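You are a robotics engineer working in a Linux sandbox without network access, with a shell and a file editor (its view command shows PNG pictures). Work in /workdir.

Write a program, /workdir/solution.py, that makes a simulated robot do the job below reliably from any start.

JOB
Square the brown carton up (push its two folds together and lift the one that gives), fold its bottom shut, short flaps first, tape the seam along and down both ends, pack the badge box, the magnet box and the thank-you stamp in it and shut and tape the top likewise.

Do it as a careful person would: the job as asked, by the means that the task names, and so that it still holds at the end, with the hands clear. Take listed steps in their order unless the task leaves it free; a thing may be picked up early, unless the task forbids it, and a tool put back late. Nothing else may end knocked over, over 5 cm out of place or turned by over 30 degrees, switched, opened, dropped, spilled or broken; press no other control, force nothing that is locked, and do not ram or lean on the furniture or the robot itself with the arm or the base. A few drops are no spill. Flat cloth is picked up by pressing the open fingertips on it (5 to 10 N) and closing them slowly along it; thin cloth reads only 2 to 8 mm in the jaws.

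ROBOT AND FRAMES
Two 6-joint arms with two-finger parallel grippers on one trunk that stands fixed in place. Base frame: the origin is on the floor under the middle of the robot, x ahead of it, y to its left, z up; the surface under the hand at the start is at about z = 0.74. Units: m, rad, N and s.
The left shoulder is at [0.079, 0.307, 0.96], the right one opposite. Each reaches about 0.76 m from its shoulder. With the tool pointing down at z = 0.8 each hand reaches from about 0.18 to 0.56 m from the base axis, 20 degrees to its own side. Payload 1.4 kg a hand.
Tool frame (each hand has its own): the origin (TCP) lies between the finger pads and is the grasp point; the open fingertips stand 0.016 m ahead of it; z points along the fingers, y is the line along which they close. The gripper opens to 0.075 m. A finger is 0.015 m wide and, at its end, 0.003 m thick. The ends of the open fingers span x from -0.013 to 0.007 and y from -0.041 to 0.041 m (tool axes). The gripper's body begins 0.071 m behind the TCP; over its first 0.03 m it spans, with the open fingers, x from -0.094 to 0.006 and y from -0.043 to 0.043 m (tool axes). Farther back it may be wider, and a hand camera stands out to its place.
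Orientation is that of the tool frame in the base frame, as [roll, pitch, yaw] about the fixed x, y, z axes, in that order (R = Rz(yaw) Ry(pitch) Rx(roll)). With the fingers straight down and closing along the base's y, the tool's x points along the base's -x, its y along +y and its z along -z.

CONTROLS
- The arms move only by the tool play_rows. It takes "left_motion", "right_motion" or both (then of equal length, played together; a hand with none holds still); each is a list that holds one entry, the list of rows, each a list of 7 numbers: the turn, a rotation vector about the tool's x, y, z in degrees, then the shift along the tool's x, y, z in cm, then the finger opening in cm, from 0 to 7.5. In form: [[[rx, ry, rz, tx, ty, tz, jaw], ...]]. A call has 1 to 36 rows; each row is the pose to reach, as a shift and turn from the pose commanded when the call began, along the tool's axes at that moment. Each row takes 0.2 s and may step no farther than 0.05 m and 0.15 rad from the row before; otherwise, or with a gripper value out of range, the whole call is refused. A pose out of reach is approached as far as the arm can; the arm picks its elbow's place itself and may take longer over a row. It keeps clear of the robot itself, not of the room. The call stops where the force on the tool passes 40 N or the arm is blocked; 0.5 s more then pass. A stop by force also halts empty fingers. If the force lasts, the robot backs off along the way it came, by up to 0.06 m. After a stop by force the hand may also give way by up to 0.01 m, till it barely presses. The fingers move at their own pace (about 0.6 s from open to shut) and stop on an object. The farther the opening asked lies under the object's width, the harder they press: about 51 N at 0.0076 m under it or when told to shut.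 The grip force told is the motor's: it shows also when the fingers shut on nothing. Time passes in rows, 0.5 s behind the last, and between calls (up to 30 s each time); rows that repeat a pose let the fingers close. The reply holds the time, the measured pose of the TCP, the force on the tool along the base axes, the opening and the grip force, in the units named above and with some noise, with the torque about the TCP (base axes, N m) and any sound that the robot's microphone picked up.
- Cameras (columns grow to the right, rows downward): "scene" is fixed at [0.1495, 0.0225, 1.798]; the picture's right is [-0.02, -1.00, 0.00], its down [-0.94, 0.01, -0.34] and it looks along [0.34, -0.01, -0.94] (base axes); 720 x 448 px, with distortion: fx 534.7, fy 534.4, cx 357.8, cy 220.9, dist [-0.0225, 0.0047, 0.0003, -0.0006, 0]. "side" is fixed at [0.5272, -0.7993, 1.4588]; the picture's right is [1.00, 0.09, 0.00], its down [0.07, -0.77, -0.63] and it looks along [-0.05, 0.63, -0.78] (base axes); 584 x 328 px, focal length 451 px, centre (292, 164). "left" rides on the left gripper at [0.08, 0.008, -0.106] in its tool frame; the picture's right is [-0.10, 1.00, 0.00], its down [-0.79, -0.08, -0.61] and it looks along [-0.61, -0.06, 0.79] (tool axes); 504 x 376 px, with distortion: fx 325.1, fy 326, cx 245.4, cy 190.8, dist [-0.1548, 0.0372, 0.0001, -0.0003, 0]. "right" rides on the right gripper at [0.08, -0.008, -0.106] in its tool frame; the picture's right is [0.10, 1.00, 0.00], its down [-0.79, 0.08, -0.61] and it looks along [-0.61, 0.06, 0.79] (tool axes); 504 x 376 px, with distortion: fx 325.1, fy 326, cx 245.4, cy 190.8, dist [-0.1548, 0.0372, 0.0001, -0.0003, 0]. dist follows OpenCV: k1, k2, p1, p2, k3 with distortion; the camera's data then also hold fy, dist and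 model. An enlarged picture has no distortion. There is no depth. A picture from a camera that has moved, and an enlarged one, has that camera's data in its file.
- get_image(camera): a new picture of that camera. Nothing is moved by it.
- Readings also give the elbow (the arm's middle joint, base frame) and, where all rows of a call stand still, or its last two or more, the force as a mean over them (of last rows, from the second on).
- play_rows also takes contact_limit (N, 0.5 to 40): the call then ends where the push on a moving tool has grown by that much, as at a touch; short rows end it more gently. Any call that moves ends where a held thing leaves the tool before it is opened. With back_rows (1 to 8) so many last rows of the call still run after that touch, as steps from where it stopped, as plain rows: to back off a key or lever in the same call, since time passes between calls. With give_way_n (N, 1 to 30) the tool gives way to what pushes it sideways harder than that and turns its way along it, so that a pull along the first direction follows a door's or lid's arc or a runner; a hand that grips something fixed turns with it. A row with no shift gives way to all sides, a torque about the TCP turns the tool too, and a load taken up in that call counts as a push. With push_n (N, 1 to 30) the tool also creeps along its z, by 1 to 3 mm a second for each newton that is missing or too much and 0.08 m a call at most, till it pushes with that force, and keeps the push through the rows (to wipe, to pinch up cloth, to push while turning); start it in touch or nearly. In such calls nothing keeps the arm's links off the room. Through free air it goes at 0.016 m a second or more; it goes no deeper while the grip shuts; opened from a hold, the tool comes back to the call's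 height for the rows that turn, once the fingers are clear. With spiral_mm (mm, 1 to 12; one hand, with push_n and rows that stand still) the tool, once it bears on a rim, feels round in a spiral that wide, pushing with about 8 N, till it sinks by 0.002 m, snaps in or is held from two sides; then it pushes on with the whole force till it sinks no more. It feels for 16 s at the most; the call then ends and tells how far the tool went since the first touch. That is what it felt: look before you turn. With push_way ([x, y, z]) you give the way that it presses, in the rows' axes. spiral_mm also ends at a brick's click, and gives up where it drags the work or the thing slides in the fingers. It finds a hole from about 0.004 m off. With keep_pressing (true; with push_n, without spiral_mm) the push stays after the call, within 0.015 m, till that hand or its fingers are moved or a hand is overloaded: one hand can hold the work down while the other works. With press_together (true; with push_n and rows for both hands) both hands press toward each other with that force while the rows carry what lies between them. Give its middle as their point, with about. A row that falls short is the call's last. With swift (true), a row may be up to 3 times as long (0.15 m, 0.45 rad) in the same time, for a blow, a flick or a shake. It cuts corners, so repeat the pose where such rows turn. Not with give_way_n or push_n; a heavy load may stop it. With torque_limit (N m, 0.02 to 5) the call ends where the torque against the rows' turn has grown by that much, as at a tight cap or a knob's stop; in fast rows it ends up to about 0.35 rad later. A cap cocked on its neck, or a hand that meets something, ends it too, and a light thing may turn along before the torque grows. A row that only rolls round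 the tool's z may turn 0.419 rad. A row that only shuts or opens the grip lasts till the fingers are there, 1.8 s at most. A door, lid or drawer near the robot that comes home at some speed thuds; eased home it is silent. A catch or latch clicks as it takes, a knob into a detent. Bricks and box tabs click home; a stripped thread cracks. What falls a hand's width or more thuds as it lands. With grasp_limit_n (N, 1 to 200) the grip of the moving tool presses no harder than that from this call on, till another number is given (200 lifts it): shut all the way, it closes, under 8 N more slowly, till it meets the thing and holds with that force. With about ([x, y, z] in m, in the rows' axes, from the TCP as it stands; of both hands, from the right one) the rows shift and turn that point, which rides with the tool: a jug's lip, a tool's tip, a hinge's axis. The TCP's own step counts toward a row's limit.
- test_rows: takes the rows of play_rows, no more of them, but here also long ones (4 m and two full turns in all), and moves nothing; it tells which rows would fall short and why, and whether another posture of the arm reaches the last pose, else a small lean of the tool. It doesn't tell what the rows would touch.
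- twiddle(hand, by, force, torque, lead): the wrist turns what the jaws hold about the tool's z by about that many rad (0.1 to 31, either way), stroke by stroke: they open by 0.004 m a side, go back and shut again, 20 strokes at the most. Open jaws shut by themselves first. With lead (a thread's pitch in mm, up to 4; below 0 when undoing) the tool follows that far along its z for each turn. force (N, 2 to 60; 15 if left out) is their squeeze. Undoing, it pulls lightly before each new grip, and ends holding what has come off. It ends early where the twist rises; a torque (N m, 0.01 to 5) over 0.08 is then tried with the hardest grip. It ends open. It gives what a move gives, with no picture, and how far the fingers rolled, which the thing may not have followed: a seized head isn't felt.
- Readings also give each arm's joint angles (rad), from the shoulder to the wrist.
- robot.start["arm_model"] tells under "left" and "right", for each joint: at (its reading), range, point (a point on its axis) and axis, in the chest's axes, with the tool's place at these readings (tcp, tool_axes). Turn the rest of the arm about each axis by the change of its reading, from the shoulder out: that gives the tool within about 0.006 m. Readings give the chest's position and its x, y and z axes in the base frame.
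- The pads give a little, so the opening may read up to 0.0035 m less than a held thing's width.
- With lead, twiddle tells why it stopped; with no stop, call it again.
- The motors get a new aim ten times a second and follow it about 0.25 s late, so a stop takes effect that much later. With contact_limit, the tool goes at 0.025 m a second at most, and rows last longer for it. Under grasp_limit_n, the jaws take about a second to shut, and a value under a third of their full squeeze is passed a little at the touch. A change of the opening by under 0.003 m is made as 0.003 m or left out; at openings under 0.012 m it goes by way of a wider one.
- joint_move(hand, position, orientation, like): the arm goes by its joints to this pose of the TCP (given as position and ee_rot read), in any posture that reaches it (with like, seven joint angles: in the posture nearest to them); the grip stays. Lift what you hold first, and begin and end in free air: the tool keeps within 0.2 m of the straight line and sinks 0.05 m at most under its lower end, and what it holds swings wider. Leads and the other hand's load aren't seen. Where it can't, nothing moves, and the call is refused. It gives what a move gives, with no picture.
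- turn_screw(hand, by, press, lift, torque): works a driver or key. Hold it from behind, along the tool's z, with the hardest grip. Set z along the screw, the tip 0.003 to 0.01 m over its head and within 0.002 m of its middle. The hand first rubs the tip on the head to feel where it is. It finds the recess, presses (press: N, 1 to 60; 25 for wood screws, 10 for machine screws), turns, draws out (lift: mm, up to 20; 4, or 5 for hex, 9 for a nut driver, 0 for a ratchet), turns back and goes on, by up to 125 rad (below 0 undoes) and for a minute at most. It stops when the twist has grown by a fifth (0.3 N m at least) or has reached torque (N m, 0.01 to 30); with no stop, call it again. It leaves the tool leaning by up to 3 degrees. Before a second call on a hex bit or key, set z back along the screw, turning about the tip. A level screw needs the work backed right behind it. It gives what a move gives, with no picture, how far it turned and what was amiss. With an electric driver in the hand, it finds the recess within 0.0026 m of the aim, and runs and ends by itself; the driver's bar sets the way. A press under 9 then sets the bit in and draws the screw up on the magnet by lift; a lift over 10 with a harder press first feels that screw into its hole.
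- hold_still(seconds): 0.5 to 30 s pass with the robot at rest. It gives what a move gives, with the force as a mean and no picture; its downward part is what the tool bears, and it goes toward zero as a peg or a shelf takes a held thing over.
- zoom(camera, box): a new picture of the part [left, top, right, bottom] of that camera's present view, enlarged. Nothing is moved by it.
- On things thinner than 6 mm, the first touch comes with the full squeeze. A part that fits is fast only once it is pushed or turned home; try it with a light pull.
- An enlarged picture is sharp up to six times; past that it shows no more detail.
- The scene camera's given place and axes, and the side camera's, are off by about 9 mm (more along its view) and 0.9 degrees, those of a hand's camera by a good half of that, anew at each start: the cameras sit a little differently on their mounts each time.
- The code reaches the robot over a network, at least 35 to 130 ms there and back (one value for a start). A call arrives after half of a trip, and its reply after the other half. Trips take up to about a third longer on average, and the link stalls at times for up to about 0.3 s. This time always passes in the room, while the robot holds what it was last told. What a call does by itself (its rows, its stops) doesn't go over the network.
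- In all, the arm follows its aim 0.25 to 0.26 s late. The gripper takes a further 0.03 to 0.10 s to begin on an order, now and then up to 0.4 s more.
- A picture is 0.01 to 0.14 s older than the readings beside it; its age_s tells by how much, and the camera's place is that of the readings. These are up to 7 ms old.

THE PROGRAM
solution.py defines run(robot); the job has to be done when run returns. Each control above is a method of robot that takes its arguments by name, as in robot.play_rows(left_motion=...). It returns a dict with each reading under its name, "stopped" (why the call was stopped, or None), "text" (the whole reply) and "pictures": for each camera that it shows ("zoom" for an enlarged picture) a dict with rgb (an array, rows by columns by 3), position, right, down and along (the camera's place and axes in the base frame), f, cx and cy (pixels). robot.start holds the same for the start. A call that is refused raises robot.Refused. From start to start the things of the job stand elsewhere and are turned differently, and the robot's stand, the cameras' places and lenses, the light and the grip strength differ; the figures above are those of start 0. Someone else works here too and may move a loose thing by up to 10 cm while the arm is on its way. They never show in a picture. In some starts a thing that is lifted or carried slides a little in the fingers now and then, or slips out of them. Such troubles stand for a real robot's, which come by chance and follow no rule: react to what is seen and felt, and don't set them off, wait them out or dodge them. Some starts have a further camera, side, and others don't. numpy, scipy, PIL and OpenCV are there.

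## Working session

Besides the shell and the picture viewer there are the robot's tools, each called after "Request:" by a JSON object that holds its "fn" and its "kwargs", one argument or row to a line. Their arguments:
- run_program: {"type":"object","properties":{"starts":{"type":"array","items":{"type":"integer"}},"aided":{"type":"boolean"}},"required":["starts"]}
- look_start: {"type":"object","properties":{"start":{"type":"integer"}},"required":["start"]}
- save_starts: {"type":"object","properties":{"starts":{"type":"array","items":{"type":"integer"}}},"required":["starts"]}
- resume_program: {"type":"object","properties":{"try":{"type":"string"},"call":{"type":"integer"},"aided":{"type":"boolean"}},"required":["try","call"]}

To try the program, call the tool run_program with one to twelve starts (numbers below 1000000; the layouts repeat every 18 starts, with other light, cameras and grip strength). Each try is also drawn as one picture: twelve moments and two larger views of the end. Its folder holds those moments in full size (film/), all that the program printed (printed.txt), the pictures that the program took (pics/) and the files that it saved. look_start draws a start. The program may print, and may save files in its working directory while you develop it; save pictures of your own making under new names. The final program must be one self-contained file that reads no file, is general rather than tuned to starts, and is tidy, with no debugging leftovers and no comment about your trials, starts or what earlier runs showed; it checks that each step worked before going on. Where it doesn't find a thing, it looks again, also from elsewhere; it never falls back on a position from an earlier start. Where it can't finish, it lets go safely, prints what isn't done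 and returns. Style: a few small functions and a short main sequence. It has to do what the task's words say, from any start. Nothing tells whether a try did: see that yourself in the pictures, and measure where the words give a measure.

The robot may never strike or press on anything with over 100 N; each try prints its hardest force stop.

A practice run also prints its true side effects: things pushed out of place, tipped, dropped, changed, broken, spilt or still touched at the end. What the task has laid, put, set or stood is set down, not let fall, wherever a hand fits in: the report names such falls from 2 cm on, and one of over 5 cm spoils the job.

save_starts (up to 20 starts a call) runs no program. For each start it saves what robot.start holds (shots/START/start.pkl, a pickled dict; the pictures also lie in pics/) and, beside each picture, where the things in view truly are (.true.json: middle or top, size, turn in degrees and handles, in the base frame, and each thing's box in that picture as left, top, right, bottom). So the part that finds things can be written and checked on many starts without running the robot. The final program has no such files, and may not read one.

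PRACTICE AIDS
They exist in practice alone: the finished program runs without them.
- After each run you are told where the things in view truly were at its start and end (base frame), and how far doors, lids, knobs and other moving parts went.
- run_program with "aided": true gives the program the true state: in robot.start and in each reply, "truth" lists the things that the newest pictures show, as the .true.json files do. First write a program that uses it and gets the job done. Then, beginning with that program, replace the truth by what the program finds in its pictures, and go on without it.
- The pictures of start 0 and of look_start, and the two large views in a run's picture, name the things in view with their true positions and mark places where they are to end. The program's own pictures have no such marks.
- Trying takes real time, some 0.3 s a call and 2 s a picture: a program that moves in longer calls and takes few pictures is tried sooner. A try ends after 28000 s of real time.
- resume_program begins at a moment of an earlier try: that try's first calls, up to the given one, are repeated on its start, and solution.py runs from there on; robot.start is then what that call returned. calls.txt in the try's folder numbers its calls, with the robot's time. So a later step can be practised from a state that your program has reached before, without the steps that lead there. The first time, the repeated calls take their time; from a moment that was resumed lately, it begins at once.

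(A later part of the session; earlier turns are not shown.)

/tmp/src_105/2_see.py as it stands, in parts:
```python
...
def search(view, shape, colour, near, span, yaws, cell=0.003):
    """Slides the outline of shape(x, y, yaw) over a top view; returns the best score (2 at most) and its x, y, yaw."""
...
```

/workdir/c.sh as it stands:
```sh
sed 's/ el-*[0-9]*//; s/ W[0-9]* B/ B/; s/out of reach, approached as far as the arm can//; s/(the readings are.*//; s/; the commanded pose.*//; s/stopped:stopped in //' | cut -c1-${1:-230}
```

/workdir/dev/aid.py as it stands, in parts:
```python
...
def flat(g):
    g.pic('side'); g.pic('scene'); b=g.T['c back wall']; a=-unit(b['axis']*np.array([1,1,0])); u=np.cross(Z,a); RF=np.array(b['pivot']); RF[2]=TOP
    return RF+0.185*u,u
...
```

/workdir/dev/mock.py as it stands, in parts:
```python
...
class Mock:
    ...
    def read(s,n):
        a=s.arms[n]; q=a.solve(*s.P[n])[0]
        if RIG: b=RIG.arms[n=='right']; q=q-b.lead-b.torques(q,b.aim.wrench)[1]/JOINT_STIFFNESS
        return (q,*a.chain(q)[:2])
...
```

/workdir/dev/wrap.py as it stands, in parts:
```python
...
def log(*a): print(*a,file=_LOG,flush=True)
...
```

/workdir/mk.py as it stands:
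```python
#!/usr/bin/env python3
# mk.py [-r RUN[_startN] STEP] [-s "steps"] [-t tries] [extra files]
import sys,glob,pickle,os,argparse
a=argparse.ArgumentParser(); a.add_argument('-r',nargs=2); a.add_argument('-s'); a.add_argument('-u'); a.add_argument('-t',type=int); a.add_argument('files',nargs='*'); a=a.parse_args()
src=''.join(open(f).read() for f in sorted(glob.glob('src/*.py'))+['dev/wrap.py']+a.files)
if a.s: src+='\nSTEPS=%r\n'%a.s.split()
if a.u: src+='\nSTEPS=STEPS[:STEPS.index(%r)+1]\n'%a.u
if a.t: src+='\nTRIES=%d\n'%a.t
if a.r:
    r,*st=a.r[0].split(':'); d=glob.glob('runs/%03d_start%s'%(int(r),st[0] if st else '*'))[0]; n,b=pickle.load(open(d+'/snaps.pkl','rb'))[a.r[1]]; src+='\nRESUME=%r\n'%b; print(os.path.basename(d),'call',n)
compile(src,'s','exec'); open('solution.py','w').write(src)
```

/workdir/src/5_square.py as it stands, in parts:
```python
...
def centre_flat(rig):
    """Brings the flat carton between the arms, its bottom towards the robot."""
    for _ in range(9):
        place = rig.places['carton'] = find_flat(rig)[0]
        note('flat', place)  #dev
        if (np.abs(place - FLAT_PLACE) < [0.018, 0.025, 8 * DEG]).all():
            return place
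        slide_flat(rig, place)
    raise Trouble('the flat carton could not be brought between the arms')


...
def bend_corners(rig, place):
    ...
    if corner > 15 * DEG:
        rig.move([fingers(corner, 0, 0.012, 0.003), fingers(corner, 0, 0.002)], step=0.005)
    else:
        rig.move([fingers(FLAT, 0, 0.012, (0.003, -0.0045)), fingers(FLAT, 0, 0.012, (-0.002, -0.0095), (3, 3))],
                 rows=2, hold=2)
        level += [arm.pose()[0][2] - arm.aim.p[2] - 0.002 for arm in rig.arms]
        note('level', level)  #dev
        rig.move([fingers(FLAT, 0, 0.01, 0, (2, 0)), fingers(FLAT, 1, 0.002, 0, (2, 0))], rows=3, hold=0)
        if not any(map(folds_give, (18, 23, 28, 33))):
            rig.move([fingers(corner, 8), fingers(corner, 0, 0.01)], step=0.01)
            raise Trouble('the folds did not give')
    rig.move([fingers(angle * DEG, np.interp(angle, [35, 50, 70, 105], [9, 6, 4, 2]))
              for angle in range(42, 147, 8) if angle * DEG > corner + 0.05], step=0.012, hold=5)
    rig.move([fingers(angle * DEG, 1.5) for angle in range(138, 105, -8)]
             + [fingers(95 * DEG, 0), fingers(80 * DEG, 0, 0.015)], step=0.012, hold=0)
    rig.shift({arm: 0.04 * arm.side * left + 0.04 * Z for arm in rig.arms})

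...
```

```bash
cd /workdir && sed -n '/== square/,/== end/p' runs/106_start22/log.txt | grep -v "pic \|withdraw\|let_go\|slide_flat" | sed -n '13,70p' | ./c.sh 175
```

```text
  span 0.36655552249014317
#110 131s folds_give |l[375 106 736] e[2 2 -3]1d F[-5 18 1] g0 |r[408 -259 762] e[-7 9 1]2d F[2 -17 0] g0 
#111 134s folds_give |l[373 106 737] e[0 3 -2]1d F[1 14 -2] g0 |r[409 -253 802] e[-4 -5 -3]1d F[4 -14 1] g0 
  span 18 0.3675819359055876 0.367518521652501
#112 137s folds_give |l[377 105 738] e[4 1 -1]1d F[-3 6 4] g0 |r[409 -261 745] e[-6 9 2]2d F[-1 -4 0] g0 
  span 0.367335840749176
#113 139s folds_give |l[376 106 735] e[3 2 -3]2d F[-3 22 2] g0 |r[408 -260 761] e[-7 8 0]2d F[3 -22 0] g0 
#114 141s folds_give |l[372 106 736] e[-1 3 -3]1d F[1 20 -2] g0 |r[412 -254 803] e[-1 -5 -2]1d F[4 -20 3] g0 
  span 23 0.36824877713909204 0.36826483375981356
#115 144s folds_give |l[375 106 738] e[2 2 -1]1d F[-3 6 4] g0 |r[411 -260 744] e[-4 10 1]2d F[-2 -4 0] g0 
  span 0.3674042561826549
#116 146s folds_give |l[375 106 735] e[2 2 -4]2d F[-5 28 0] g0 |r[409 -260 763] e[-6 8 2]2d F[4 -27 0] g0 
#117 149s folds_give |l[374 107 735] e[1 3 -4]1d F[0 25 -4] g0 |r[414 -254 804] e[0 -5 -1]1d F[5 -25 3] g0 
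  span 28 0.36882963737075997 0.36951139416265866
#118 152s folds_give |l[375 105 739] e[2 1 1]1d F[-1 4 4] g0 |r[412 -260 743] e[-3 9 0]2d F[-2 -4 0] g0 
  span 0.36684365454967394
#119 154s folds_give |l[375 112 732] e[2 8 -6]3d F[0 3 1] g0 |r[408 -270 768] e[-6 -1 7]2d F[0 -4 1] g0  row 11 (right hand): the arm was blocked (hand on something outside)
#120 155s folds_give |l[376 104 740] e[0 1 0]0d F[0 2 2] g0 |r[410 -271 767] e[-5 -3 6]2d F[0 -4 0] g0 
#121 156s folds_give |l[376 105 740] e[0 1 0]0d F[-1 1 2] g0 |r[408 -256 771] e[0 -1 0]0d F[0 -1 0] g0 
  TROUBLE square stopped in row 11 (right hand): the arm was blocked (hand on something outside)
#127 165s back_off |r[468 -284 1001] e[55 -8 -12]13d F[-5 1 -3] g10 q[-6 33 52 82 69 -12] dq[0 0 0 -13 1 0] sent[-6 34 52 88 69 -12] 
#128 166s back_off 
  lying [396.9 -81.5   5.3   2.3] 1.0 [0.28, 0.43, 0.5, 1.0, 1.0] true 
  flat [397.  -81.7   5.3] err [0 0] -0.2
#132 169s bend_corners |l[372 135 838] e[-5 0 -3]1d F[1 0 0] g0 |r[414 -296 843] e[-3 3 -5]0d F[-3 0 0] g0 
#133 171s bend_corners |l[375 121 755] e[-3 1 -2]1d F[2 0 1] g0 |r[415 -283 762] e[0 1 0]0d F[1 -1 1] g0 
#134 173s bend_corners |l[372 120 738] e[-6 2 -1]2d F[-3 1 7] g0 |r[413 -281 735] e[-2 0 -2]0d F[1 -1 7] g0 
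  level [-0.003 -0.004]
#135 175s bend_corners |l[374 115 738] e[-5 8 0]2d F[-4 6 8] g0 |r[408 -266 739] e[-6 5 -4]1d F[4 0 -1] g0 
#136 176s folds_give |l[379 107 738] e[-1 1 -1]1d F[-4 9 5] g0 |r[408 -258 741] e[-6 10 -2]3d F[3 -7 -1] g0 
  span 0.36621798315206894
#137 178s folds_give |l[381 107 736] e[1 1 -2]1d F[-4 17 3] g0 |r[410 -258 760] e[-4 9 -1]2d F[3 -18 0] g0 
#138 181s folds_give |l[378 106 738] e[-1 1 -2]1d F[0 15 -2] g0 |r[408 -243 807] e[-4 4 2]2d F[3 -13 4] g0 
  span 18 0.3662997691511772 0.35777989814665045
#139 185s bend_corners |l[377 109 755] e[-7 51 -134]1d F[2 1 -3] g0 |r[394 -87 860] e[-4 -2 -3]1d F[-2 -2 0] g0 
#140 190s bend_corners |l[381 68 878] e[-3 9 -10]3d F[-1 4 -2] g0 |r[398 -90 860] e[1 -5 -3]2d F[-2 -5 0] g0 
#141 195s bend_corners |l[377 125 743] e[-2 1 -2]1d F[2 -1 -1] g0 |r[404 -161 862] e[-1 1 -4]1d F[3 1 -1] g0 
#142 196s bend_corners |l[384 164 787] e[9 1 2]2d F[0 -1 -2] g0 |r[412 -202 904] e[4 0 -2]1d F[-1 0 -2] g0 
#143 199s rest 
  lying [396.8 -10.    4.9  82.9] 0.82 [0.12, 0.37, 0.47, 0.81, 0.82, 0.82] true C[396 -9 818] az-85 B0/0/0/0 T0/0/0/0
#145 202s bend_corners |l[375 146 845] e[-9 1 -3]2d F[0 0 0] g0 |r[411 -161 964] e[1 3 -7]1d F[-2 -1 -1] g0 C[396 -9 818] az-85 B0/0/0/0 T0/0/0/0
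#146 204s bend_corners |l[382 130 759] e[-3 0 -4]1d F[0 0 2] g0 |r[407 -147 886] e[-2 1 0]1d F[0 -1 1] g0 C[396 -9 818] az-85 B0/0/0/0 T0/0/0/0
#147 206s bend_corners |l[386 117 747] e[-1 0 -1]0d F[-1 1 2] g0 |r[408 -137 872] e[1 -1 1]0d F[-2 -1 1] g0 C[396 -9 818] az-85 B0/0/0/0 T0/0/0/0
#148 212s bend_corners |l[387 77 878] e[-4 11 -13]3d F[0 5 -3] g0 |r[404 -86 864] e[2 -6 -3]2d F[-2 -5 0] g0 C[396 -3 880] az-84 B0/0/0/0 T0/0/0/0
#149 217s bend_corners |l[382 130 744] e[-3 0 -4]1d F[2 -1 -2] g0 |r[408 -156 866] e[-1 0 -4]1d F[3 2 0] g0 C[394 -2 818] az-84 B0/0/0/0 T0/0/0/0
#150 218s bend_corners |l[389 173 791] e[7 3 3]2d F[-1 -1 -1] g0 |r[417 -197 911] e[4 -2 1]1d F[0 -1 -1] g0 C[394 -2 818] az-84 B0/0/0/0 T0/0/0/0
#151 221s rest C[394 -2 818] az-84 B0/0/0/0 T0/0/0/0
  lying [395.1  -2.4   5.7  89.2] 0.85 [0.13, 0.3, 0.57, 0.85, 0.85, 0.85] true C[394 -2 818] az-84 B0/0/0/0 T0/0/0/0
== end #152 221s C[394 -2 818] az-84 B0/0/0/0 T0/0/0/0
```

```bash
cd /workdir && sed -i 's/map(folds_give, (18, 23, 28, 33))/map(folds_give, (18, 23, 28))/' src/5_square.py && cat > dev/folds.py <<'E'
import re,glob,sys,numpy as np
for f in sorted(sum((glob.glob('runs/%03d_start*/log.txt'%int(r)) for r in sys.argv[1:]),[])):
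    L=open(f).read().split('\n'); 
    def P(l):
        m=re.search(r'\|l\[(.*?)\] e\[(.*?)\]\d+d F\[(.*?)\].*\|r\[(.*?)\] e\[(.*?)\]\d+d F\[(.*?)\]',l); return [np.array(g.split(),int) for g in m.groups()]
    for i,l in enumerate(L):
        if l.startswith('  flat'): flat=np.array(re.search(r'\[(.*?)\]',l)[1].split(),float)
        if l.startswith('  level'): t=P(L[i-1]); tz=t[0][2],t[3][2]
        m=re.match(r'  span (\d\d) (\S+) (\S+)',l)
        if m:
            a,b,c=P(L[i-4]),P(L[i-2]),P(L[i-1]); up=np.array([np.cos(np.radians(flat[2])),np.sin(np.radians(flat[2]))])
            print(f[5:-8].replace('_start',':'),m[1],'OK ' if float(m[2])-float(m[3])>0.005 else 'no ','yaw %.0f'%flat[2],'Lz',a[0][2]-tz[0],b[0][2]-tz[0],c[0][2]-tz[0],'Rz',a[3][2]-tz[1],b[3][2]-tz[1],'LF',a[2][2],b[2][2],c[2][2],'along %.0f %.0f'%((b[0][:2]-flat[:2])@up,(b[3][:2]-flat[:2])@up),'span %.1f'%(1000*float(m[2])-1000*float(L[i-3].split()[1])))
E
python3 dev/folds.py 94 98 99 105 106
```

```text
094:0 18 OK  yaw 2 Lz -2 -5 -3 Rz 7 27 LF 5 1 -3 along -3 -3 span 2.8
094:17 18 OK  yaw 2 Lz 0 -2 0 Rz 6 28 LF 6 3 -2 along -2 2 span 0.1
094:2 18 OK  yaw 3 Lz 0 -2 -1 Rz 6 27 LF 6 1 -2 along -3 -1 span 1.8
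094:3 18 OK  yaw 0 Lz -1 -3 -2 Rz 7 27 LF 6 3 -2 along -0 -5 span 0.8
094:6 18 OK  yaw 3 Lz 0 -1 0 Rz 7 28 LF 7 2 -2 along -3 -1 span -0.7
094:7 18 no  yaw -0 Lz 1 1 2 Rz 6 27 LF 7 3 0 along -0 -5 span -1.0
094:7 23 no  yaw -0 Lz 2 2 3 Rz 8 23 LF 2 2 -3 along 2 -6 span -1.9
094:7 28 OK  yaw -0 Lz 2 2 3 Rz 8 30 LF 4 1 0 along 3 -9 span -4.3
098:10 18 no  yaw 2 Lz 0 -2 0 Rz 5 26 LF 5 2 -2 along -1 -5 span -0.6
098:10 23 OK  yaw 2 Lz 1 0 0 Rz 9 24 LF 4 0 0 along 2 -6 span -1.9
098:12 18 no  yaw 6 Lz -2 -3 -2 Rz 4 26 LF 4 0 -3 along 3 -6 span 0.5
098:12 23 OK  yaw 6 Lz 0 -2 0 Rz 8 25 LF 3 0 -3 along 2 -5 span -0.1
098:13 18 OK  yaw -0 Lz -1 -2 -1 Rz 6 27 LF 5 2 -1 along -5 -4 span -0.6
098:8 18 no  yaw 8 Lz -1 -2 -1 Rz 3 22 LF 6 2 -2 along -2 -2 span 1.0
098:8 23 no  yaw 8 Lz -1 -3 -2 Rz 7 21 LF 4 0 -4 along 1 -2 span 0.5
098:8 28 no  yaw 8 Lz -1 -3 -2 Rz 8 25 LF 4 -1 -4 along 1 -3 span 0.7
098:8 18 no  yaw 7 Lz -1 -2 -1 Rz 6 24 LF 6 1 -2 along -1 -1 span 0.8
098:8 23 OK  yaw 7 Lz 0 -1 -1 Rz 9 26 LF 4 1 0 along -2 1 span -0.5
098:9 18 no  yaw 3 Lz 0 -1 0 Rz 6 23 LF 7 2 -2 along 1 -6 span 0.3
098:9 23 no  yaw 3 Lz 0 -1 0 Rz 8 22 LF 2 0 -4 along 1 -5 span -0.6
098:9 28 OK  yaw 3 Lz 0 -1 3 Rz 7 22 LF 4 -1 -3 along 3 -5 span -0.9
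099:11 18 OK  yaw 3 Lz 1 0 1 Rz 5 26 LF 1 -1 0 along 2 -3 span 0.1
099:12 18 OK  yaw 5 Lz -1 -3 -1 Rz 6 28 LF 5 1 0 along 5 -5 span -0.1
099:13 18 OK  yaw 1 Lz -1 -2 -1 Rz 6 26 LF 6 3 -1 along -5 -6 span -0.8
099:14 18 no  yaw 3 Lz -2 -3 -2 Rz 5 25 LF 5 2 -2 along -2 -2 span 1.6
099:14 23 OK  yaw 3 Lz 0 -2 -2 Rz 9 21 LF 4 1 0 along 2 -4 span 1.8
099:15 18 OK  yaw 2 Lz 1 0 2 Rz 6 26 LF 6 2 -1 along -1 -2 span 0.9
099:16 18 OK  yaw 2 Lz -1 -3 -3 Rz 6 26 LF 5 0 -2 along 1 -4 span 0.7
105:18 18 OK  yaw 1 Lz 0 -2 -1 Rz 5 27 LF 4 1 -3 along 0 -3 span 0.2
105:19 18 OK  yaw 3 Lz -1 -2 0 Rz 6 28 LF 5 1 -3 along -0 -0 span 0.4
105:20 18 OK  yaw 2 Lz -1 -2 0 Rz 6 27 LF 6 2 -3 along 0 -0 span 1.4
105:21 18 OK  yaw 3 Lz -1 -2 0 Rz 6 26 LF 5 1 0 along -1 -7 span 1.5
105:22 18 no  yaw 7 Lz 0 -2 -1 Rz 5 25 LF 4 3 -3 along 1 -6 span 1.5
105:22 23 no  yaw 7 Lz 0 -3 -2 Rz 9 27 LF 3 2 -3 along 3 -3 span 0.8
105:22 28 no  yaw 7 Lz -1 -4 -3 Rz 8 29 LF 6 1 -4 along 2 -5 span 1.4
105:22 18 no  yaw 6 Lz 0 -2 -1 Rz 5 25 LF 4 1 -3 along -1 -4 span 1.7
105:22 23 no  yaw 6 Lz 0 -3 -2 Rz 8 25 LF 4 1 -3 along 2 -4 span 0.9
105:22 28 OK  yaw 6 Lz 1 -2 0 Rz 9 28 LF 5 0 0 along 0 -4 span 0.2
105:23 18 OK  yaw 2 Lz -1 -2 0 Rz 6 26 LF 6 4 -1 along -2 -1 span -0.7
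106:22 18 no  yaw 6 Lz -1 -3 -2 Rz 5 27 LF 4 1 -2 along 2 -6 span 1.0
106:22 23 no  yaw 6 Lz -1 -4 -3 Rz 10 26 LF 4 2 -2 along 3 -6 span 0.9
106:22 28 no  yaw 6 Lz -1 -4 -4 Rz 9 28 LF 4 0 -4 along 2 -5 span 1.4
106:22 18 OK  yaw 5 Lz 0 -2 0 Rz 6 25 LF 5 3 -2 along 1 -3 span 0.1
```

```bash
cd /workdir && sed -i 's/< \[0.018, 0.025, 8 \* DEG\]/< [0.018, 0.025, 5 * DEG]/' src/5_square.py && grep -n "5 \* DEG\]" src/5_square.py && cat fin.py st.sh && ./mk.py && cp -r src /tmp/src_107
```

```text
34:        if (np.abs(place - FLAT_PLACE) < [0.018, 0.025, 5 * DEG]).all():
#!/usr/bin/env python3
import glob,re
src=''.join(open(f).read().strip('\n')+'\n\n\n' for f in sorted(glob.glob('src/*.py')))
src='\n'.join(l for l in src.split('\n') if not l.rstrip().endswith('#dev'))
src=re.sub(r'\n{4,}','\n\n\n',src).rstrip('\n')+'\n'
compile(src,'s','exec'); assert 'note(' not in src
open('solution.py','w').write(src); print(src.count('\n'),'lines')
# status of the runs of the last batch: st.sh [first run number]
for d in runs/*; do n=$(basename $d | cut -d_ -f1); if [ $((10#$n)) -ge ${1} ] && [ -f $d/log.txt ]; then echo "$(basename $d): $(grep -E "TROUBLE|FAILED|CRASH|== end|bare|Error" $d/log.txt | sed 's/  TROUBLE/T/; s/ el.* az/ az/' | cut -c1-150 | tr '\n' ';')"; fi; done
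```

Request:
{"fn": "run_program", "kwargs": {
  "starts": [24,25,26,27,28,29,30,31,32,33,34,35],
  "aided": true
}}

```text
start 24: the program ran to its end; ended at 787 s after 505 calls; force stops 1, the hardest at 40 N; side effects: none; picture: runs/107_start24/film.png
truly, at the start (base frame, m): badge box middle [0.285, 0.066, 0.755], turned 67.0 degrees; brown carton inside top [0.348, -0.209, 0.818], turned -94.0 degrees; magnet box middle [0.387, 0.064, 0.757], turned 105.0 degrees; thank-you stamp middle [0.496, 0.074, 0.752], turned -113.0 degrees; brown carton back bottom flap middle [0.294, -0.355, 0.751], turned to 0.0 degrees (shut 90.0, open 0.0); brown carton back wall middle [0.383, -0.361, 0.751], turned to 178.0 degrees (shut 90.0, open 0.0); brown carton front bottom flap middle [0.304, -0.206, 0.742], turned to 0.0 degrees (shut 90.0, open 0.0); brown carton left bottom flap middle [0.31, -0.171, 0.748], turned to 0.0 degrees (shut 90.0, open 0.0); brown carton left wall middle [0.395, -0.177, 0.748], turned to 2.0 degrees (shut 90.0, open 0.0); brown carton back top flap middle [0.471, -0.367, 0.751], turned to 0.0 degrees (shut 90.0, open 0.0); brown carton front top flap middle [0.481, -0.218, 0.742], turned to 0.0 degrees (shut 90.0, open 0.0); brown carton left top flap middle [0.48, -0.182, 0.748], turned to 0.0 degrees (shut 90.0, open 0.0); teal tape gun middle [0.404, -0.586, 0.769], turned 10.0 degrees
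truly, at the end (base frame, m): brown carton middle [0.358, 0.034, 0.792], turned 17.0 degrees; badge box middle [0.386, -0.009, 0.761], turned 20.0 degrees; brown carton inside top [0.382, -0.04, 0.748], turned 17.0 degrees; magnet box middle [0.402, -0.067, 0.763], turned -161.0 degrees; thank-you stamp middle [0.378, -0.012, 0.788], turned -162.0 degrees; teal tape gun middle [0.399, -0.587, 0.769], turned 10.0 degrees; brown carton left top flap middle [0.314, -0.059, 0.837], turned to 92.5 degrees (shut 90.0, open 0.0); brown carton back top flap middle [0.399, -0.075, 0.843], turned to 90.5 degrees (shut 90.0, open 0.0); brown carton back wall middle [0.411, -0.111, 0.792], turned to 92.6 degrees (shut 90.0, open 0.0); brown carton left wall middle [0.278, -0.073, 0.792], turned to 87.4 degrees (shut 90.0, open 0.0); brown carton front top flap middle [0.37, -0.003, 0.843], turned to 90.4 degrees (shut 90.0, open 0.0)
truly, parts that move: brown carton back bottom flap turns from 90 (shut) to 0 (open) degrees: 0 at the start, -21.7 to 90.5 on the way, 90 at the end; brown carton back wall turns from 90 (shut) to 0 (open) degrees: 178 at the start, 45 to 178 on the way, 92.6 at the end; brown carton front bottom flap turns from 90 (shut) to 0 (open) degrees: 0 at the start, 0 to 90.5 on the way, 90 at the end; brown carton left bottom flap turns from 90 (shut) to 0 (open) degrees: 0 at the start, 0 to 166.5 on the way, 93.2 at the end; brown carton left wall turns from 90 (shut) to 0 (open) degrees: 2 at the start, 2 to 135 on the way, 87.4 at the end; brown carton back top flap turns from 90 (shut) to 0 (open) degrees: 0 at the start, -1.4 to 90.5 on the way, 90.5 at the end; brown carton front top flap turns from 90 (shut) to 0 (open) degrees: 0 at the start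, -0.9 to 90.4 on the way, 90.4 at the end; brown carton left top flap turns from 90 (shut) to 0 (open) degrees: 0 at the start, 0 to 159.2 on the way, 92.5 at the end
square: stopped in row 4 (left hand): the force on the tool passed its limit at 40 N (the readings are from after the stop); the commanded pose is now the measured one

start 25: the program ran to its end; ended at 844 s after 537 calls; force stops 0; side effects: none; picture: runs/107_start25/film.png
truly, at the start (base frame, m): brown carton middle [0.508, -0.085, 0.742], turned -108.0 degrees; badge box middle [0.475, 0.119, 0.755], turned -116.0 degrees; brown carton inside top [0.466, -0.071, 0.818], turned -108.0 degrees; magnet box middle [0.32, 0.097, 0.757], turned 96.0 degrees; thank-you stamp middle [0.527, 0.254, 0.752], turned -36.0 degrees; brown carton back bottom flap middle [0.378, -0.2, 0.751], turned to 0.0 degrees (shut 90.0, open 0.0); brown carton right bottom flap middle [0.37, -0.234, 0.744], turned to -0.0 degrees (shut 90.0, open 0.0); brown carton front bottom flap middle [0.424, -0.057, 0.742], turned to 0.0 degrees (shut 90.0, open 0.0); brown carton left bottom flap middle [0.439, -0.025, 0.748], turned to 0.0 degrees (shut 90.0, open 0.0); brown carton back wall middle [0.462, -0.227, 0.751], turned to 178.0 degrees (shut 90.0, open 0.0); brown carton left wall middle [0.519, -0.051, 0.748], turned to 2.0 degrees (shut 90.0, open 0.0); brown carton back top flap middle [0.546, -0.255, 0.751], turned to 0.0 degrees (shut 90.0, open 0.0); brown carton front top flap middle [0.593, -0.112, 0.742], turned to 0.0 degrees (shut 90.0, open 0.0); brown carton left top flap middle [0.6, -0.078, 0.748], turned to 0.0 degrees (shut 90.0, open 0.0)
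truly, at the end (base frame, m): brown carton middle [0.362, 0.031, 0.792], turned 21.0 degrees; badge box middle [0.383, -0.012, 0.76], turned -154.0 degrees; brown carton inside top [0.389, -0.041, 0.748], turned 21.0 degrees; magnet box middle [0.412, -0.066, 0.763], turned -158.0 degrees; thank-you stamp middle [0.389, -0.019, 0.788], turned 22.0 degrees; teal tape gun middle [0.394, -0.525, 0.769], turned 26.0 degrees; brown carton left top flap middle [0.322, -0.065, 0.835], turned to 96.7 degrees (shut 90.0, open 0.0); brown carton back top flap middle [0.409, -0.075, 0.843], turned to 90.5 degrees (shut 90.0, open 0.0); brown carton left wall middle [0.287, -0.08, 0.792], turned to 87.4 degrees (shut 90.0, open 0.0); brown carton back wall middle [0.422, -0.11, 0.792], turned to 92.6 degrees (shut 90.0, open 0.0); brown carton front top flap middle [0.375, -0.005, 0.843], turned to 90.5 degrees (shut 90.0, open 0.0); brown carton left bottom flap middle [0.322, -0.065, 0.748], turned to 93.7 degrees (shut 90.0, open 0.0)
truly, parts that move: brown carton back bottom flap turns from 90 (shut) to 0 (open) degrees: 0 at the start, -22.3 to 90.5 on the way, 90 at the end; brown carton right bottom flap turns from 90 (shut) to 0 (open) degrees: -0 at the start, -0 to 167.1 on the way, 89.7 at the end; brown carton front bottom flap turns from 90 (shut) to 0 (open) degrees: 0 at the start, 0 to 90.5 on the way, 90 at the end; brown carton left bottom flap turns from 90 (shut) to 0 (open) degrees: 0 at the start, 0 to 167.8 on the way, 93.7 at the end; brown carton back wall turns from 90 (shut) to 0 (open) degrees: 178 at the start, 45 to 178 on the way, 92.6 at the end; brown carton left wall turns from 90 (shut) to 0 (open) degrees: 2 at the start, 2 to 135 on the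 way, 87.4 at the end; brown carton back top flap turns from 90 (shut) to 0 (open) degrees: 0 at the start, -1.3 to 90.5 on the way, 90.5 at the end; brown carton front top flap turns from 90 (shut) to 0 (open) degrees: 0 at the start, -0.8 to 90.5 on the way, 90.5 at the end
pack: the badge box is not in the fingers

start 26: the program ran to its end; ended at 899 s after 572 calls; force stops 0; side effects: none; picture: runs/107_start26/film.png
truly, at the start (base frame, m): brown carton middle [0.396, -0.049, 0.742], turned -75.0 degrees; badge box middle [0.437, 0.274, 0.755], turned -1.0 degrees; brown carton inside top [0.353, -0.06, 0.818], turned -75.0 degrees; magnet box middle [0.332, 0.185, 0.757], turned -15.0 degrees; thank-you stamp middle [0.47, 0.141, 0.752], turned -20.0 degrees; brown carton left bottom flap middle [0.305, -0.037, 0.748], turned to 0.0 degrees (shut 90.0, open 0.0); brown carton front bottom flap middle [0.31, -0.072, 0.742], turned to 0.0 degrees (shut 90.0, open 0.0); brown carton left wall middle [0.387, -0.015, 0.748], turned to 2.0 degrees (shut 90.0, open 0.0); brown carton back bottom flap middle [0.349, -0.216, 0.751], turned to 0.0 degrees (shut 90.0, open 0.0); brown carton back wall middle [0.435, -0.193, 0.751], turned to 178.0 degrees (shut 90.0, open 0.0); brown carton left top flap middle [0.469, 0.007, 0.748], turned to 0.0 degrees (shut 90.0, open 0.0); brown carton front top flap middle [0.482, -0.026, 0.742], turned to 0.0 degrees (shut 90.0, open 0.0); brown carton right bottom flap middle [0.362, -0.249, 0.744], turned to -0.0 degrees (shut 90.0, open 0.0); brown carton right wall middle [0.444, -0.227, 0.744], turned to 2.0 degrees (shut 90.0, open 0.0); brown carton back top flap middle [0.521, -0.17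, 0.751], turned to 0.0 degrees (shut 90.0, open 0.0); brown carton right top flap middle [0.526, -0.205, 0.744], turned to -0.0 degrees (shut 90.0, open 0.0)
truly, at the end (base frame, m): brown carton middle [0.364, 0.021, 0.792], turned 19.0 degrees; badge box middle [0.388, -0.02, 0.761], turned 25.0 degrees; brown carton inside top [0.389, -0.052, 0.748], turned 19.0 degrees; magnet box middle [0.413, -0.079, 0.763], turned 19.0 degrees; thank-you stamp middle [0.394, -0.026, 0.788], turned 20.0 degrees; teal tape gun middle [0.379, -0.426, 0.769], turned 25.0 degrees; brown carton left top flap middle [0.321, -0.073, 0.836], turned to 95.3 degrees (shut 90.0, open 0.0); brown carton back top flap middle [0.407, -0.086, 0.843], turned to 90.5 degrees (shut 90.0, open 0.0); brown carton left wall middle [0.286, -0.087, 0.792], turned to 87.4 degrees (shut 90.0, open 0.0); brown carton back wall middle [0.42, -0.122, 0.792], turned to 92.6 degrees (shut 90.0, open 0.0); brown carton front top flap middle [0.376, -0.015, 0.843], turned to 90.4 degrees (shut 90.0, open 0.0); brown carton left bottom flap middle [0.322, -0.073, 0.748], turned to 93.7 degrees (shut 90.0, open 0.0)
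truly, parts that move: brown carton left bottom flap turns from 90 (shut) to 0 (open) degrees: 0 at the start, 0 to 166.2 on the way, 93.7 at the end; brown carton front bottom flap turns from 90 (shut) to 0 (open) degrees: 0 at the start, 0 to 90.6 on the way, 90 at the end; brown carton left wall turns from 90 (shut) to 0 (open) degrees: 2 at the start, 2 to 135 on the way, 87.4 at the end; brown carton back bottom flap turns from 90 (shut) to 0 (open) degrees: 0 at the start, -21.3 to 90.5 on the way, 90 at the end; brown carton back wall turns from 90 (shut) to 0 (open) degrees: 178 at the start, 45 to 178 on the way, 92.6 at the end; brown carton left top flap turns from 90 (shut) to 0 (open) degrees: 0 at the start, 0 to 164.8 on the way, 95.3 at the end; brown carton front top flap turns from 90 (shut) to 0 (open) degrees: 0 at the start, -0.9 to 90.5 on the way, 90.4 at the end; brown carton right bottom flap turns from 90 (shut) to 0 (open) degrees: -0 at the start, -0 to 165.1 on the way, 89.7 at the end
pack: the thank-you stamp is not in the fingers

start 27: the program ran to its end; ended at 781 s after 496 calls; force stops 0; side effects: none; picture: runs/107_start27/film.png
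truly, at the start (base frame, m): badge box middle [0.369, 0.185, 0.755], turned 85.0 degrees; brown carton inside top [0.264, -0.132, 0.818], turned -80.0 degrees; magnet box middle [0.422, 0.069, 0.757], turned -109.0 degrees; thank-you stamp middle [0.566, 0.084, 0.752], turned 137.0 degrees; brown carton back wall middle [0.334, -0.271, 0.751], turned to 178.0 degrees (shut 90.0, open 0.0); brown carton back top flap middle [0.421, -0.256, 0.751], turned to 0.0 degrees (shut 90.0, open 0.0); brown carton back bottom flap middle [0.247, -0.287, 0.751], turned to 0.0 degrees (shut 90.0, open 0.0); brown carton left wall middle [0.301, -0.089, 0.748], turned to 2.0 degrees (shut 90.0, open 0.0); brown carton front top flap middle [0.395, -0.108, 0.742], turned to 0.0 degrees (shut 90.0, open 0.0); brown carton front bottom flap middle [0.22, -0.14, 0.742], turned to 0.0 degrees (shut 90.0, open 0.0); brown carton left top flap middle [0.385, -0.074, 0.748], turned to 0.0 degrees (shut 90.0, open 0.0); brown carton left bottom flap middle [0.218, -0.104, 0.748], turned to 0.0 degrees (shut 90.0, open 0.0); teal tape gun middle [0.456, -0.505, 0.769], turned 28.0 degrees
truly, at the end (base frame, m): brown carton middle [0.36, 0.031, 0.792], turned 21.0 degrees; badge box middle [0.388, -0.009, 0.761], turned 28.0 degrees; brown carton inside top [0.387, -0.041, 0.748], turned 21.0 degrees; magnet box middle [0.41, -0.067, 0.763], turned -158.0 degrees; teal tape gun middle [0.455, -0.507, 0.769], turned 28.0 degrees; brown carton left top flap middle [0.321, -0.064, 0.836], turned to 94.7 degrees (shut 90.0, open 0.0); brown carton back top flap middle [0.407, -0.074, 0.843], turned to 90.5 degrees (shut 90.0, open 0.0); brown carton left wall middle [0.286, -0.079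, 0.792], turned to 87.4 degrees (shut 90.0, open 0.0); brown carton back wall middle [0.421, -0.11, 0.792], turned to 92.6 degrees (shut 90.0, open 0.0); brown carton front top flap middle [0.374, -0.005, 0.843], turned to 90.4 degrees (shut 90.0, open 0.0); brown carton left bottom flap middle [0.321, -0.064, 0.748], turned to 92.8 degrees (shut 90.0, open 0.0)
truly, parts that move: brown carton back wall turns from 90 (shut) to 0 (open) degrees: 178 at the start, 45 to 178 on the way, 92.6 at the end; brown carton back top flap turns from 90 (shut) to 0 (open) degrees: 0 at the start, -2.3 to 90.5 on the way, 90.5 at the end; brown carton back bottom flap turns from 90 (shut) to 0 (open) degrees: 0 at the start, -22.2 to 90.5 on the way, 90 at the end; brown carton left wall turns from 90 (shut) to 0 (open) degrees: 2 at the start, 2 to 135 on the way, 87.4 at the end; brown carton front top flap turns from 90 (shut) to 0 (open) degrees: 0 at the start, -0.7 to 90.4 on the way, 90.4 at the end; brown carton front bottom flap turns from 90 (shut) to 0 (open) degrees: 0 at the start, -0.4 to 90.5 on the way, 90 at the end; brown carton left top flap turns from 90 (shut) to 0 (open) degrees: 0 at the start, 0 to 166.7 on the way, 94.7 at the end; brown carton left bottom flap turns from 90 (shut) to 0 (open) degrees: 0 at the start, 0 to 166.5 on the way, 92.8 at the end

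start 28: the program ran to its end; ended at 798 s after 501 calls; force stops 0; side effects: none; picture: runs/107_start28/film.png
truly, at the start (base frame, m): brown carton middle [0.362, 0.053, 0.742], turned -65.0 degrees; badge box middle [0.246, 0.251, 0.755], turned 80.0 degrees; brown carton inside top [0.321, 0.034, 0.818], turned -65.0 degrees; magnet box middle [0.365, 0.293, 0.757], turned 99.0 degrees; thank-you stamp middle [0.577, 0.172, 0.752], turned -45.0 degrees; brown carton front bottom flap middle [0.281, 0.016, 0.742], turned to 0.0 degrees (shut 90.0, open 0.0); brown carton left bottom flap middle [0.27, 0.049, 0.748], turned to 0.0 degrees (shut 90.0, open 0.0); brown carton back bottom flap middle [0.345, -0.12, 0.751], turned to 0.0 degrees (shut 90.0, open 0.0); brown carton left wall middle [0.347, 0.085, 0.748], turned to 2.0 degrees (shut 90.0, open 0.0); brown carton back wall middle [0.425, -0.083, 0.751], turned to 178.0 degrees (shut 90.0, open 0.0); brown carton left top flap middle [0.424, 0.121, 0.748], turned to 0.0 degrees (shut 90.0, open 0.0); brown carton front top flap middle [0.442, 0.091, 0.742], turned to 0.0 degrees (shut 90.0, open 0.0); brown carton back top flap middle [0.506, -0.045, 0.751], turned to 0.0 degrees (shut 90.0, open 0.0); teal tape gun middle [0.409, -0.388, 0.769], turned 14.0 degrees
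truly, at the end (base frame, m): brown carton middle [0.368, 0.032, 0.792], turned 21.0 degrees; badge box middle [0.397, -0.008, 0.761], turned 22.0 degrees; magnet box middle [0.418, -0.066, 0.763], turned -160.0 degrees; teal tape gun middle [0.416, -0.391, 0.769], turned 14.0 degrees; brown carton left top flap middle [0.329, -0.063, 0.836], turned to 94.7 degrees (shut 90.0, open 0.0); brown carton back top flap middle [0.415, -0.074, 0.843], turned to 90.5 degrees (shut 90.0, open 0.0); brown carton left wall middle [0.294, -0.078, 0.792], turned to 87.4 degrees (shut 90.0, open 0.0); brown carton back wall middle [0.428, -0.109, 0.792], turned to 92.6 degrees (shut 90.0, open 0.0); brown carton front top flap middle [0.382, -0.004, 0.843], turned to 90.4 degrees (shut 90.0, open 0.0); brown carton left bottom flap middle [0.329, -0.063, 0.747], turned to 91.6 degrees (shut 90.0, open 0.0)
truly, parts that move: brown carton front bottom flap turns from 90 (shut) to 0 (open) degrees: 0 at the start, 0 to 90.4 on the way, 90 at the end; brown carton left bottom flap turns from 90 (shut) to 0 (open) degrees: 0 at the start, 0 to 168.3 on the way, 91.6 at the end; brown carton back bottom flap turns from 90 (shut) to 0 (open) degrees: 0 at the start, -21.5 to 90.4 on the way, 90 at the end; brown carton left wall turns from 90 (shut) to 0 (open) degrees: 2 at the start, 2 to 135 on the way, 87.4 at the end; brown carton back wall turns from 90 (shut) to 0 (open) degrees: 178 at the start, 45 to 178 on the way, 92.6 at the end; brown carton left top flap turns from 90 (shut) to 0 (open) degrees: 0 at the start, 0 to 164.6 on the way, 94.7 at the end; brown carton front top flap turns from 90 (shut) to 0 (open) degrees: 0 at the start, -0.9 to 90.4 on the way, 90.4 at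 the end; brown carton back top flap turns from 90 (shut) to 0 (open) degrees: 0 at the start, -2 to 90.6 on the way, 90.5 at the end

start 29: the program ran to its end; ended at 799 s after 525 calls; force stops 0; side effects: none; picture: runs/107_start29/film.png
truly, at the start (base frame, m): brown carton middle [0.303, -0.123, 0.742], turned -87.0 degrees; badge box middle [0.312, 0.106, 0.755], turned -67.0 degrees; brown carton inside top [0.258, -0.126, 0.818], turned -87.0 degrees; magnet box middle [0.463, 0.123, 0.757], turned 70.0 degrees; thank-you stamp middle [0.556, 0.092, 0.752], turned 66.0 degrees; brown carton back wall middle [0.31, -0.273, 0.751], turned to 178.0 degrees (shut 90.0, open 0.0); brown carton back top flap middle [0.399, -0.269, 0.751], turned to 0.0 degrees (shut 90.0, open 0.0); brown carton front top flap middle [0.392, -0.119, 0.742], turned to 0.0 degrees (shut 90.0, open 0.0); brown carton left wall middle [0.301, -0.088, 0.748], turned to 2.0 degrees (shut 90.0, open 0.0); brown carton left top flap middle [0.386, -0.084, 0.748], turned to 0.0 degrees (shut 90.0, open 0.0); brown carton back bottom flap middle [0.222, -0.278, 0.751], turned to 0.0 degrees (shut 90.0, open 0.0); brown carton front bottom flap middle [0.214, -0.128, 0.742], turned to 0.0 degrees (shut 90.0, open 0.0); brown carton left bottom flap middle [0.216, -0.093, 0.748], turned to 0.0 degrees (shut 90.0, open 0.0); teal tape gun middle [0.46, -0.541, 0.769], turned -5.0 degrees
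truly, at the end (base frame, m): brown carton middle [0.37, 0.022, 0.792], turned 19.0 degrees; badge box middle [0.395, -0.019, 0.761], turned 20.0 degrees; magnet box middle [0.414, -0.077, 0.765], turned 18.0 degrees; thank-you stamp middle [0.397, -0.025, 0.788], turned 19.0 degrees; brown carton left top flap middle [0.327, -0.072, 0.834], turned to 97.4 degrees (shut 90.0, open 0.0); brown carton back top flap middle [0.413, -0.085, 0.843], turned to 90.5 degrees (shut 90.0, open 0.0); teal tape gun middle [0.455, -0.544, 0.769], turned -5.0 degrees; brown carton back wall middle [0.425, -0.121, 0.792], turned to 92.6 degrees (shut 90.0, open 0.0); brown carton left wall middle [0.292, -0.085, 0.792], turned to 87.4 degrees (shut 90.0, open 0.0); brown carton front top flap middle [0.382, -0.014, 0.843], turned to 90.5 degrees (shut 90.0, open 0.0); brown carton left bottom flap middle [0.327, -0.071, 0.745], turned to 89.7 degrees (shut 90.0, open 0.0)
truly, parts that move: brown carton back wall turns from 90 (shut) to 0 (open) degrees: 178 at the start, 45 to 178 on the way, 92.6 at the end; brown carton back top flap turns from 90 (shut) to 0 (open) degrees: 0 at the start, -1.9 to 90.6 on the way, 90.5 at the end; brown carton front top flap turns from 90 (shut) to 0 (open) degrees: 0 at the start, -1.1 to 90.5 on the way, 90.5 at the end; brown carton left wall turns from 90 (shut) to 0 (open) degrees: 2 at the start, 2 to 135 on the way, 87.4 at the end; brown carton left top flap turns from 90 (shut) to 0 (open) degrees: 0 at the start, 0 to 167.9 on the way, 97.4 at the end; brown carton back bottom flap turns from 90 (shut) to 0 (open) degrees: 0 at the start, -22 to 90.6 on the way, 90 at the end; brown carton front bottom flap turns from 90 (shut) to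 0 (open) degrees: 0 at the start, -1 to 90.5 on the way, 90 at the end; brown carton left bottom flap turns from 90 (shut) to 0 (open) degrees: 0 at the start, 0 to 168 on the way, 89.7 at the end

start 30: the program ran to its end; ended at 1021 s after 656 calls; force stops 0; side effects: none; picture: runs/107_start30/film.png
truly, at the start (base frame, m): brown carton middle [0.426, -0.145, 0.742], turned -75.0 degrees; badge box middle [0.31, 0.206, 0.755], turned 26.0 degrees; brown carton inside top [0.383, -0.156, 0.818], turned -75.0 degrees; magnet box middle [0.451, 0.061, 0.757], turned 89.0 degrees; thank-you stamp middle [0.601, 0.12, 0.752], turned 119.0 degrees; brown carton left bottom flap middle [0.335, -0.133, 0.748], turned to 0.0 degrees (shut 90.0, open 0.0); brown carton front bottom flap middle [0.34, -0.168, 0.742], turned to 0.0 degrees (shut 90.0, open 0.0); brown carton left wall middle [0.417, -0.111, 0.748], turned to 2.0 degrees (shut 90.0, open 0.0); brown carton back bottom flap middle [0.378, -0.313, 0.751], turned to 0.0 degrees (shut 90.0, open 0.0); brown carton right bottom flap middle [0.391, -0.346, 0.744], turned to -0.0 degrees (shut 90.0, open 0.0); brown carton back wall middle [0.464, -0.29, 0.751], turned to 178.0 degrees (shut 90.0, open 0.0); brown carton left top flap middle [0.5, -0.09, 0.748], turned to 0.0 degrees (shut 90.0, open 0.0); brown carton right wall middle [0.473, -0.324, 0.744], turned to 2.0 degrees (shut 90.0, open 0.0); brown carton front top flap middle [0.512, -0.123, 0.742], turned to 0.0 degrees (shut 90.0, open 0.0); brown carton back top flap middle [0.55, -0.268, 0.751], turned to 0.0 degrees (shut 90.0, open 0.0); brown carton right top flap middle [0.555, -0.302, 0.744], turned to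 -0.0 degrees (shut 90.0, open 0.0)
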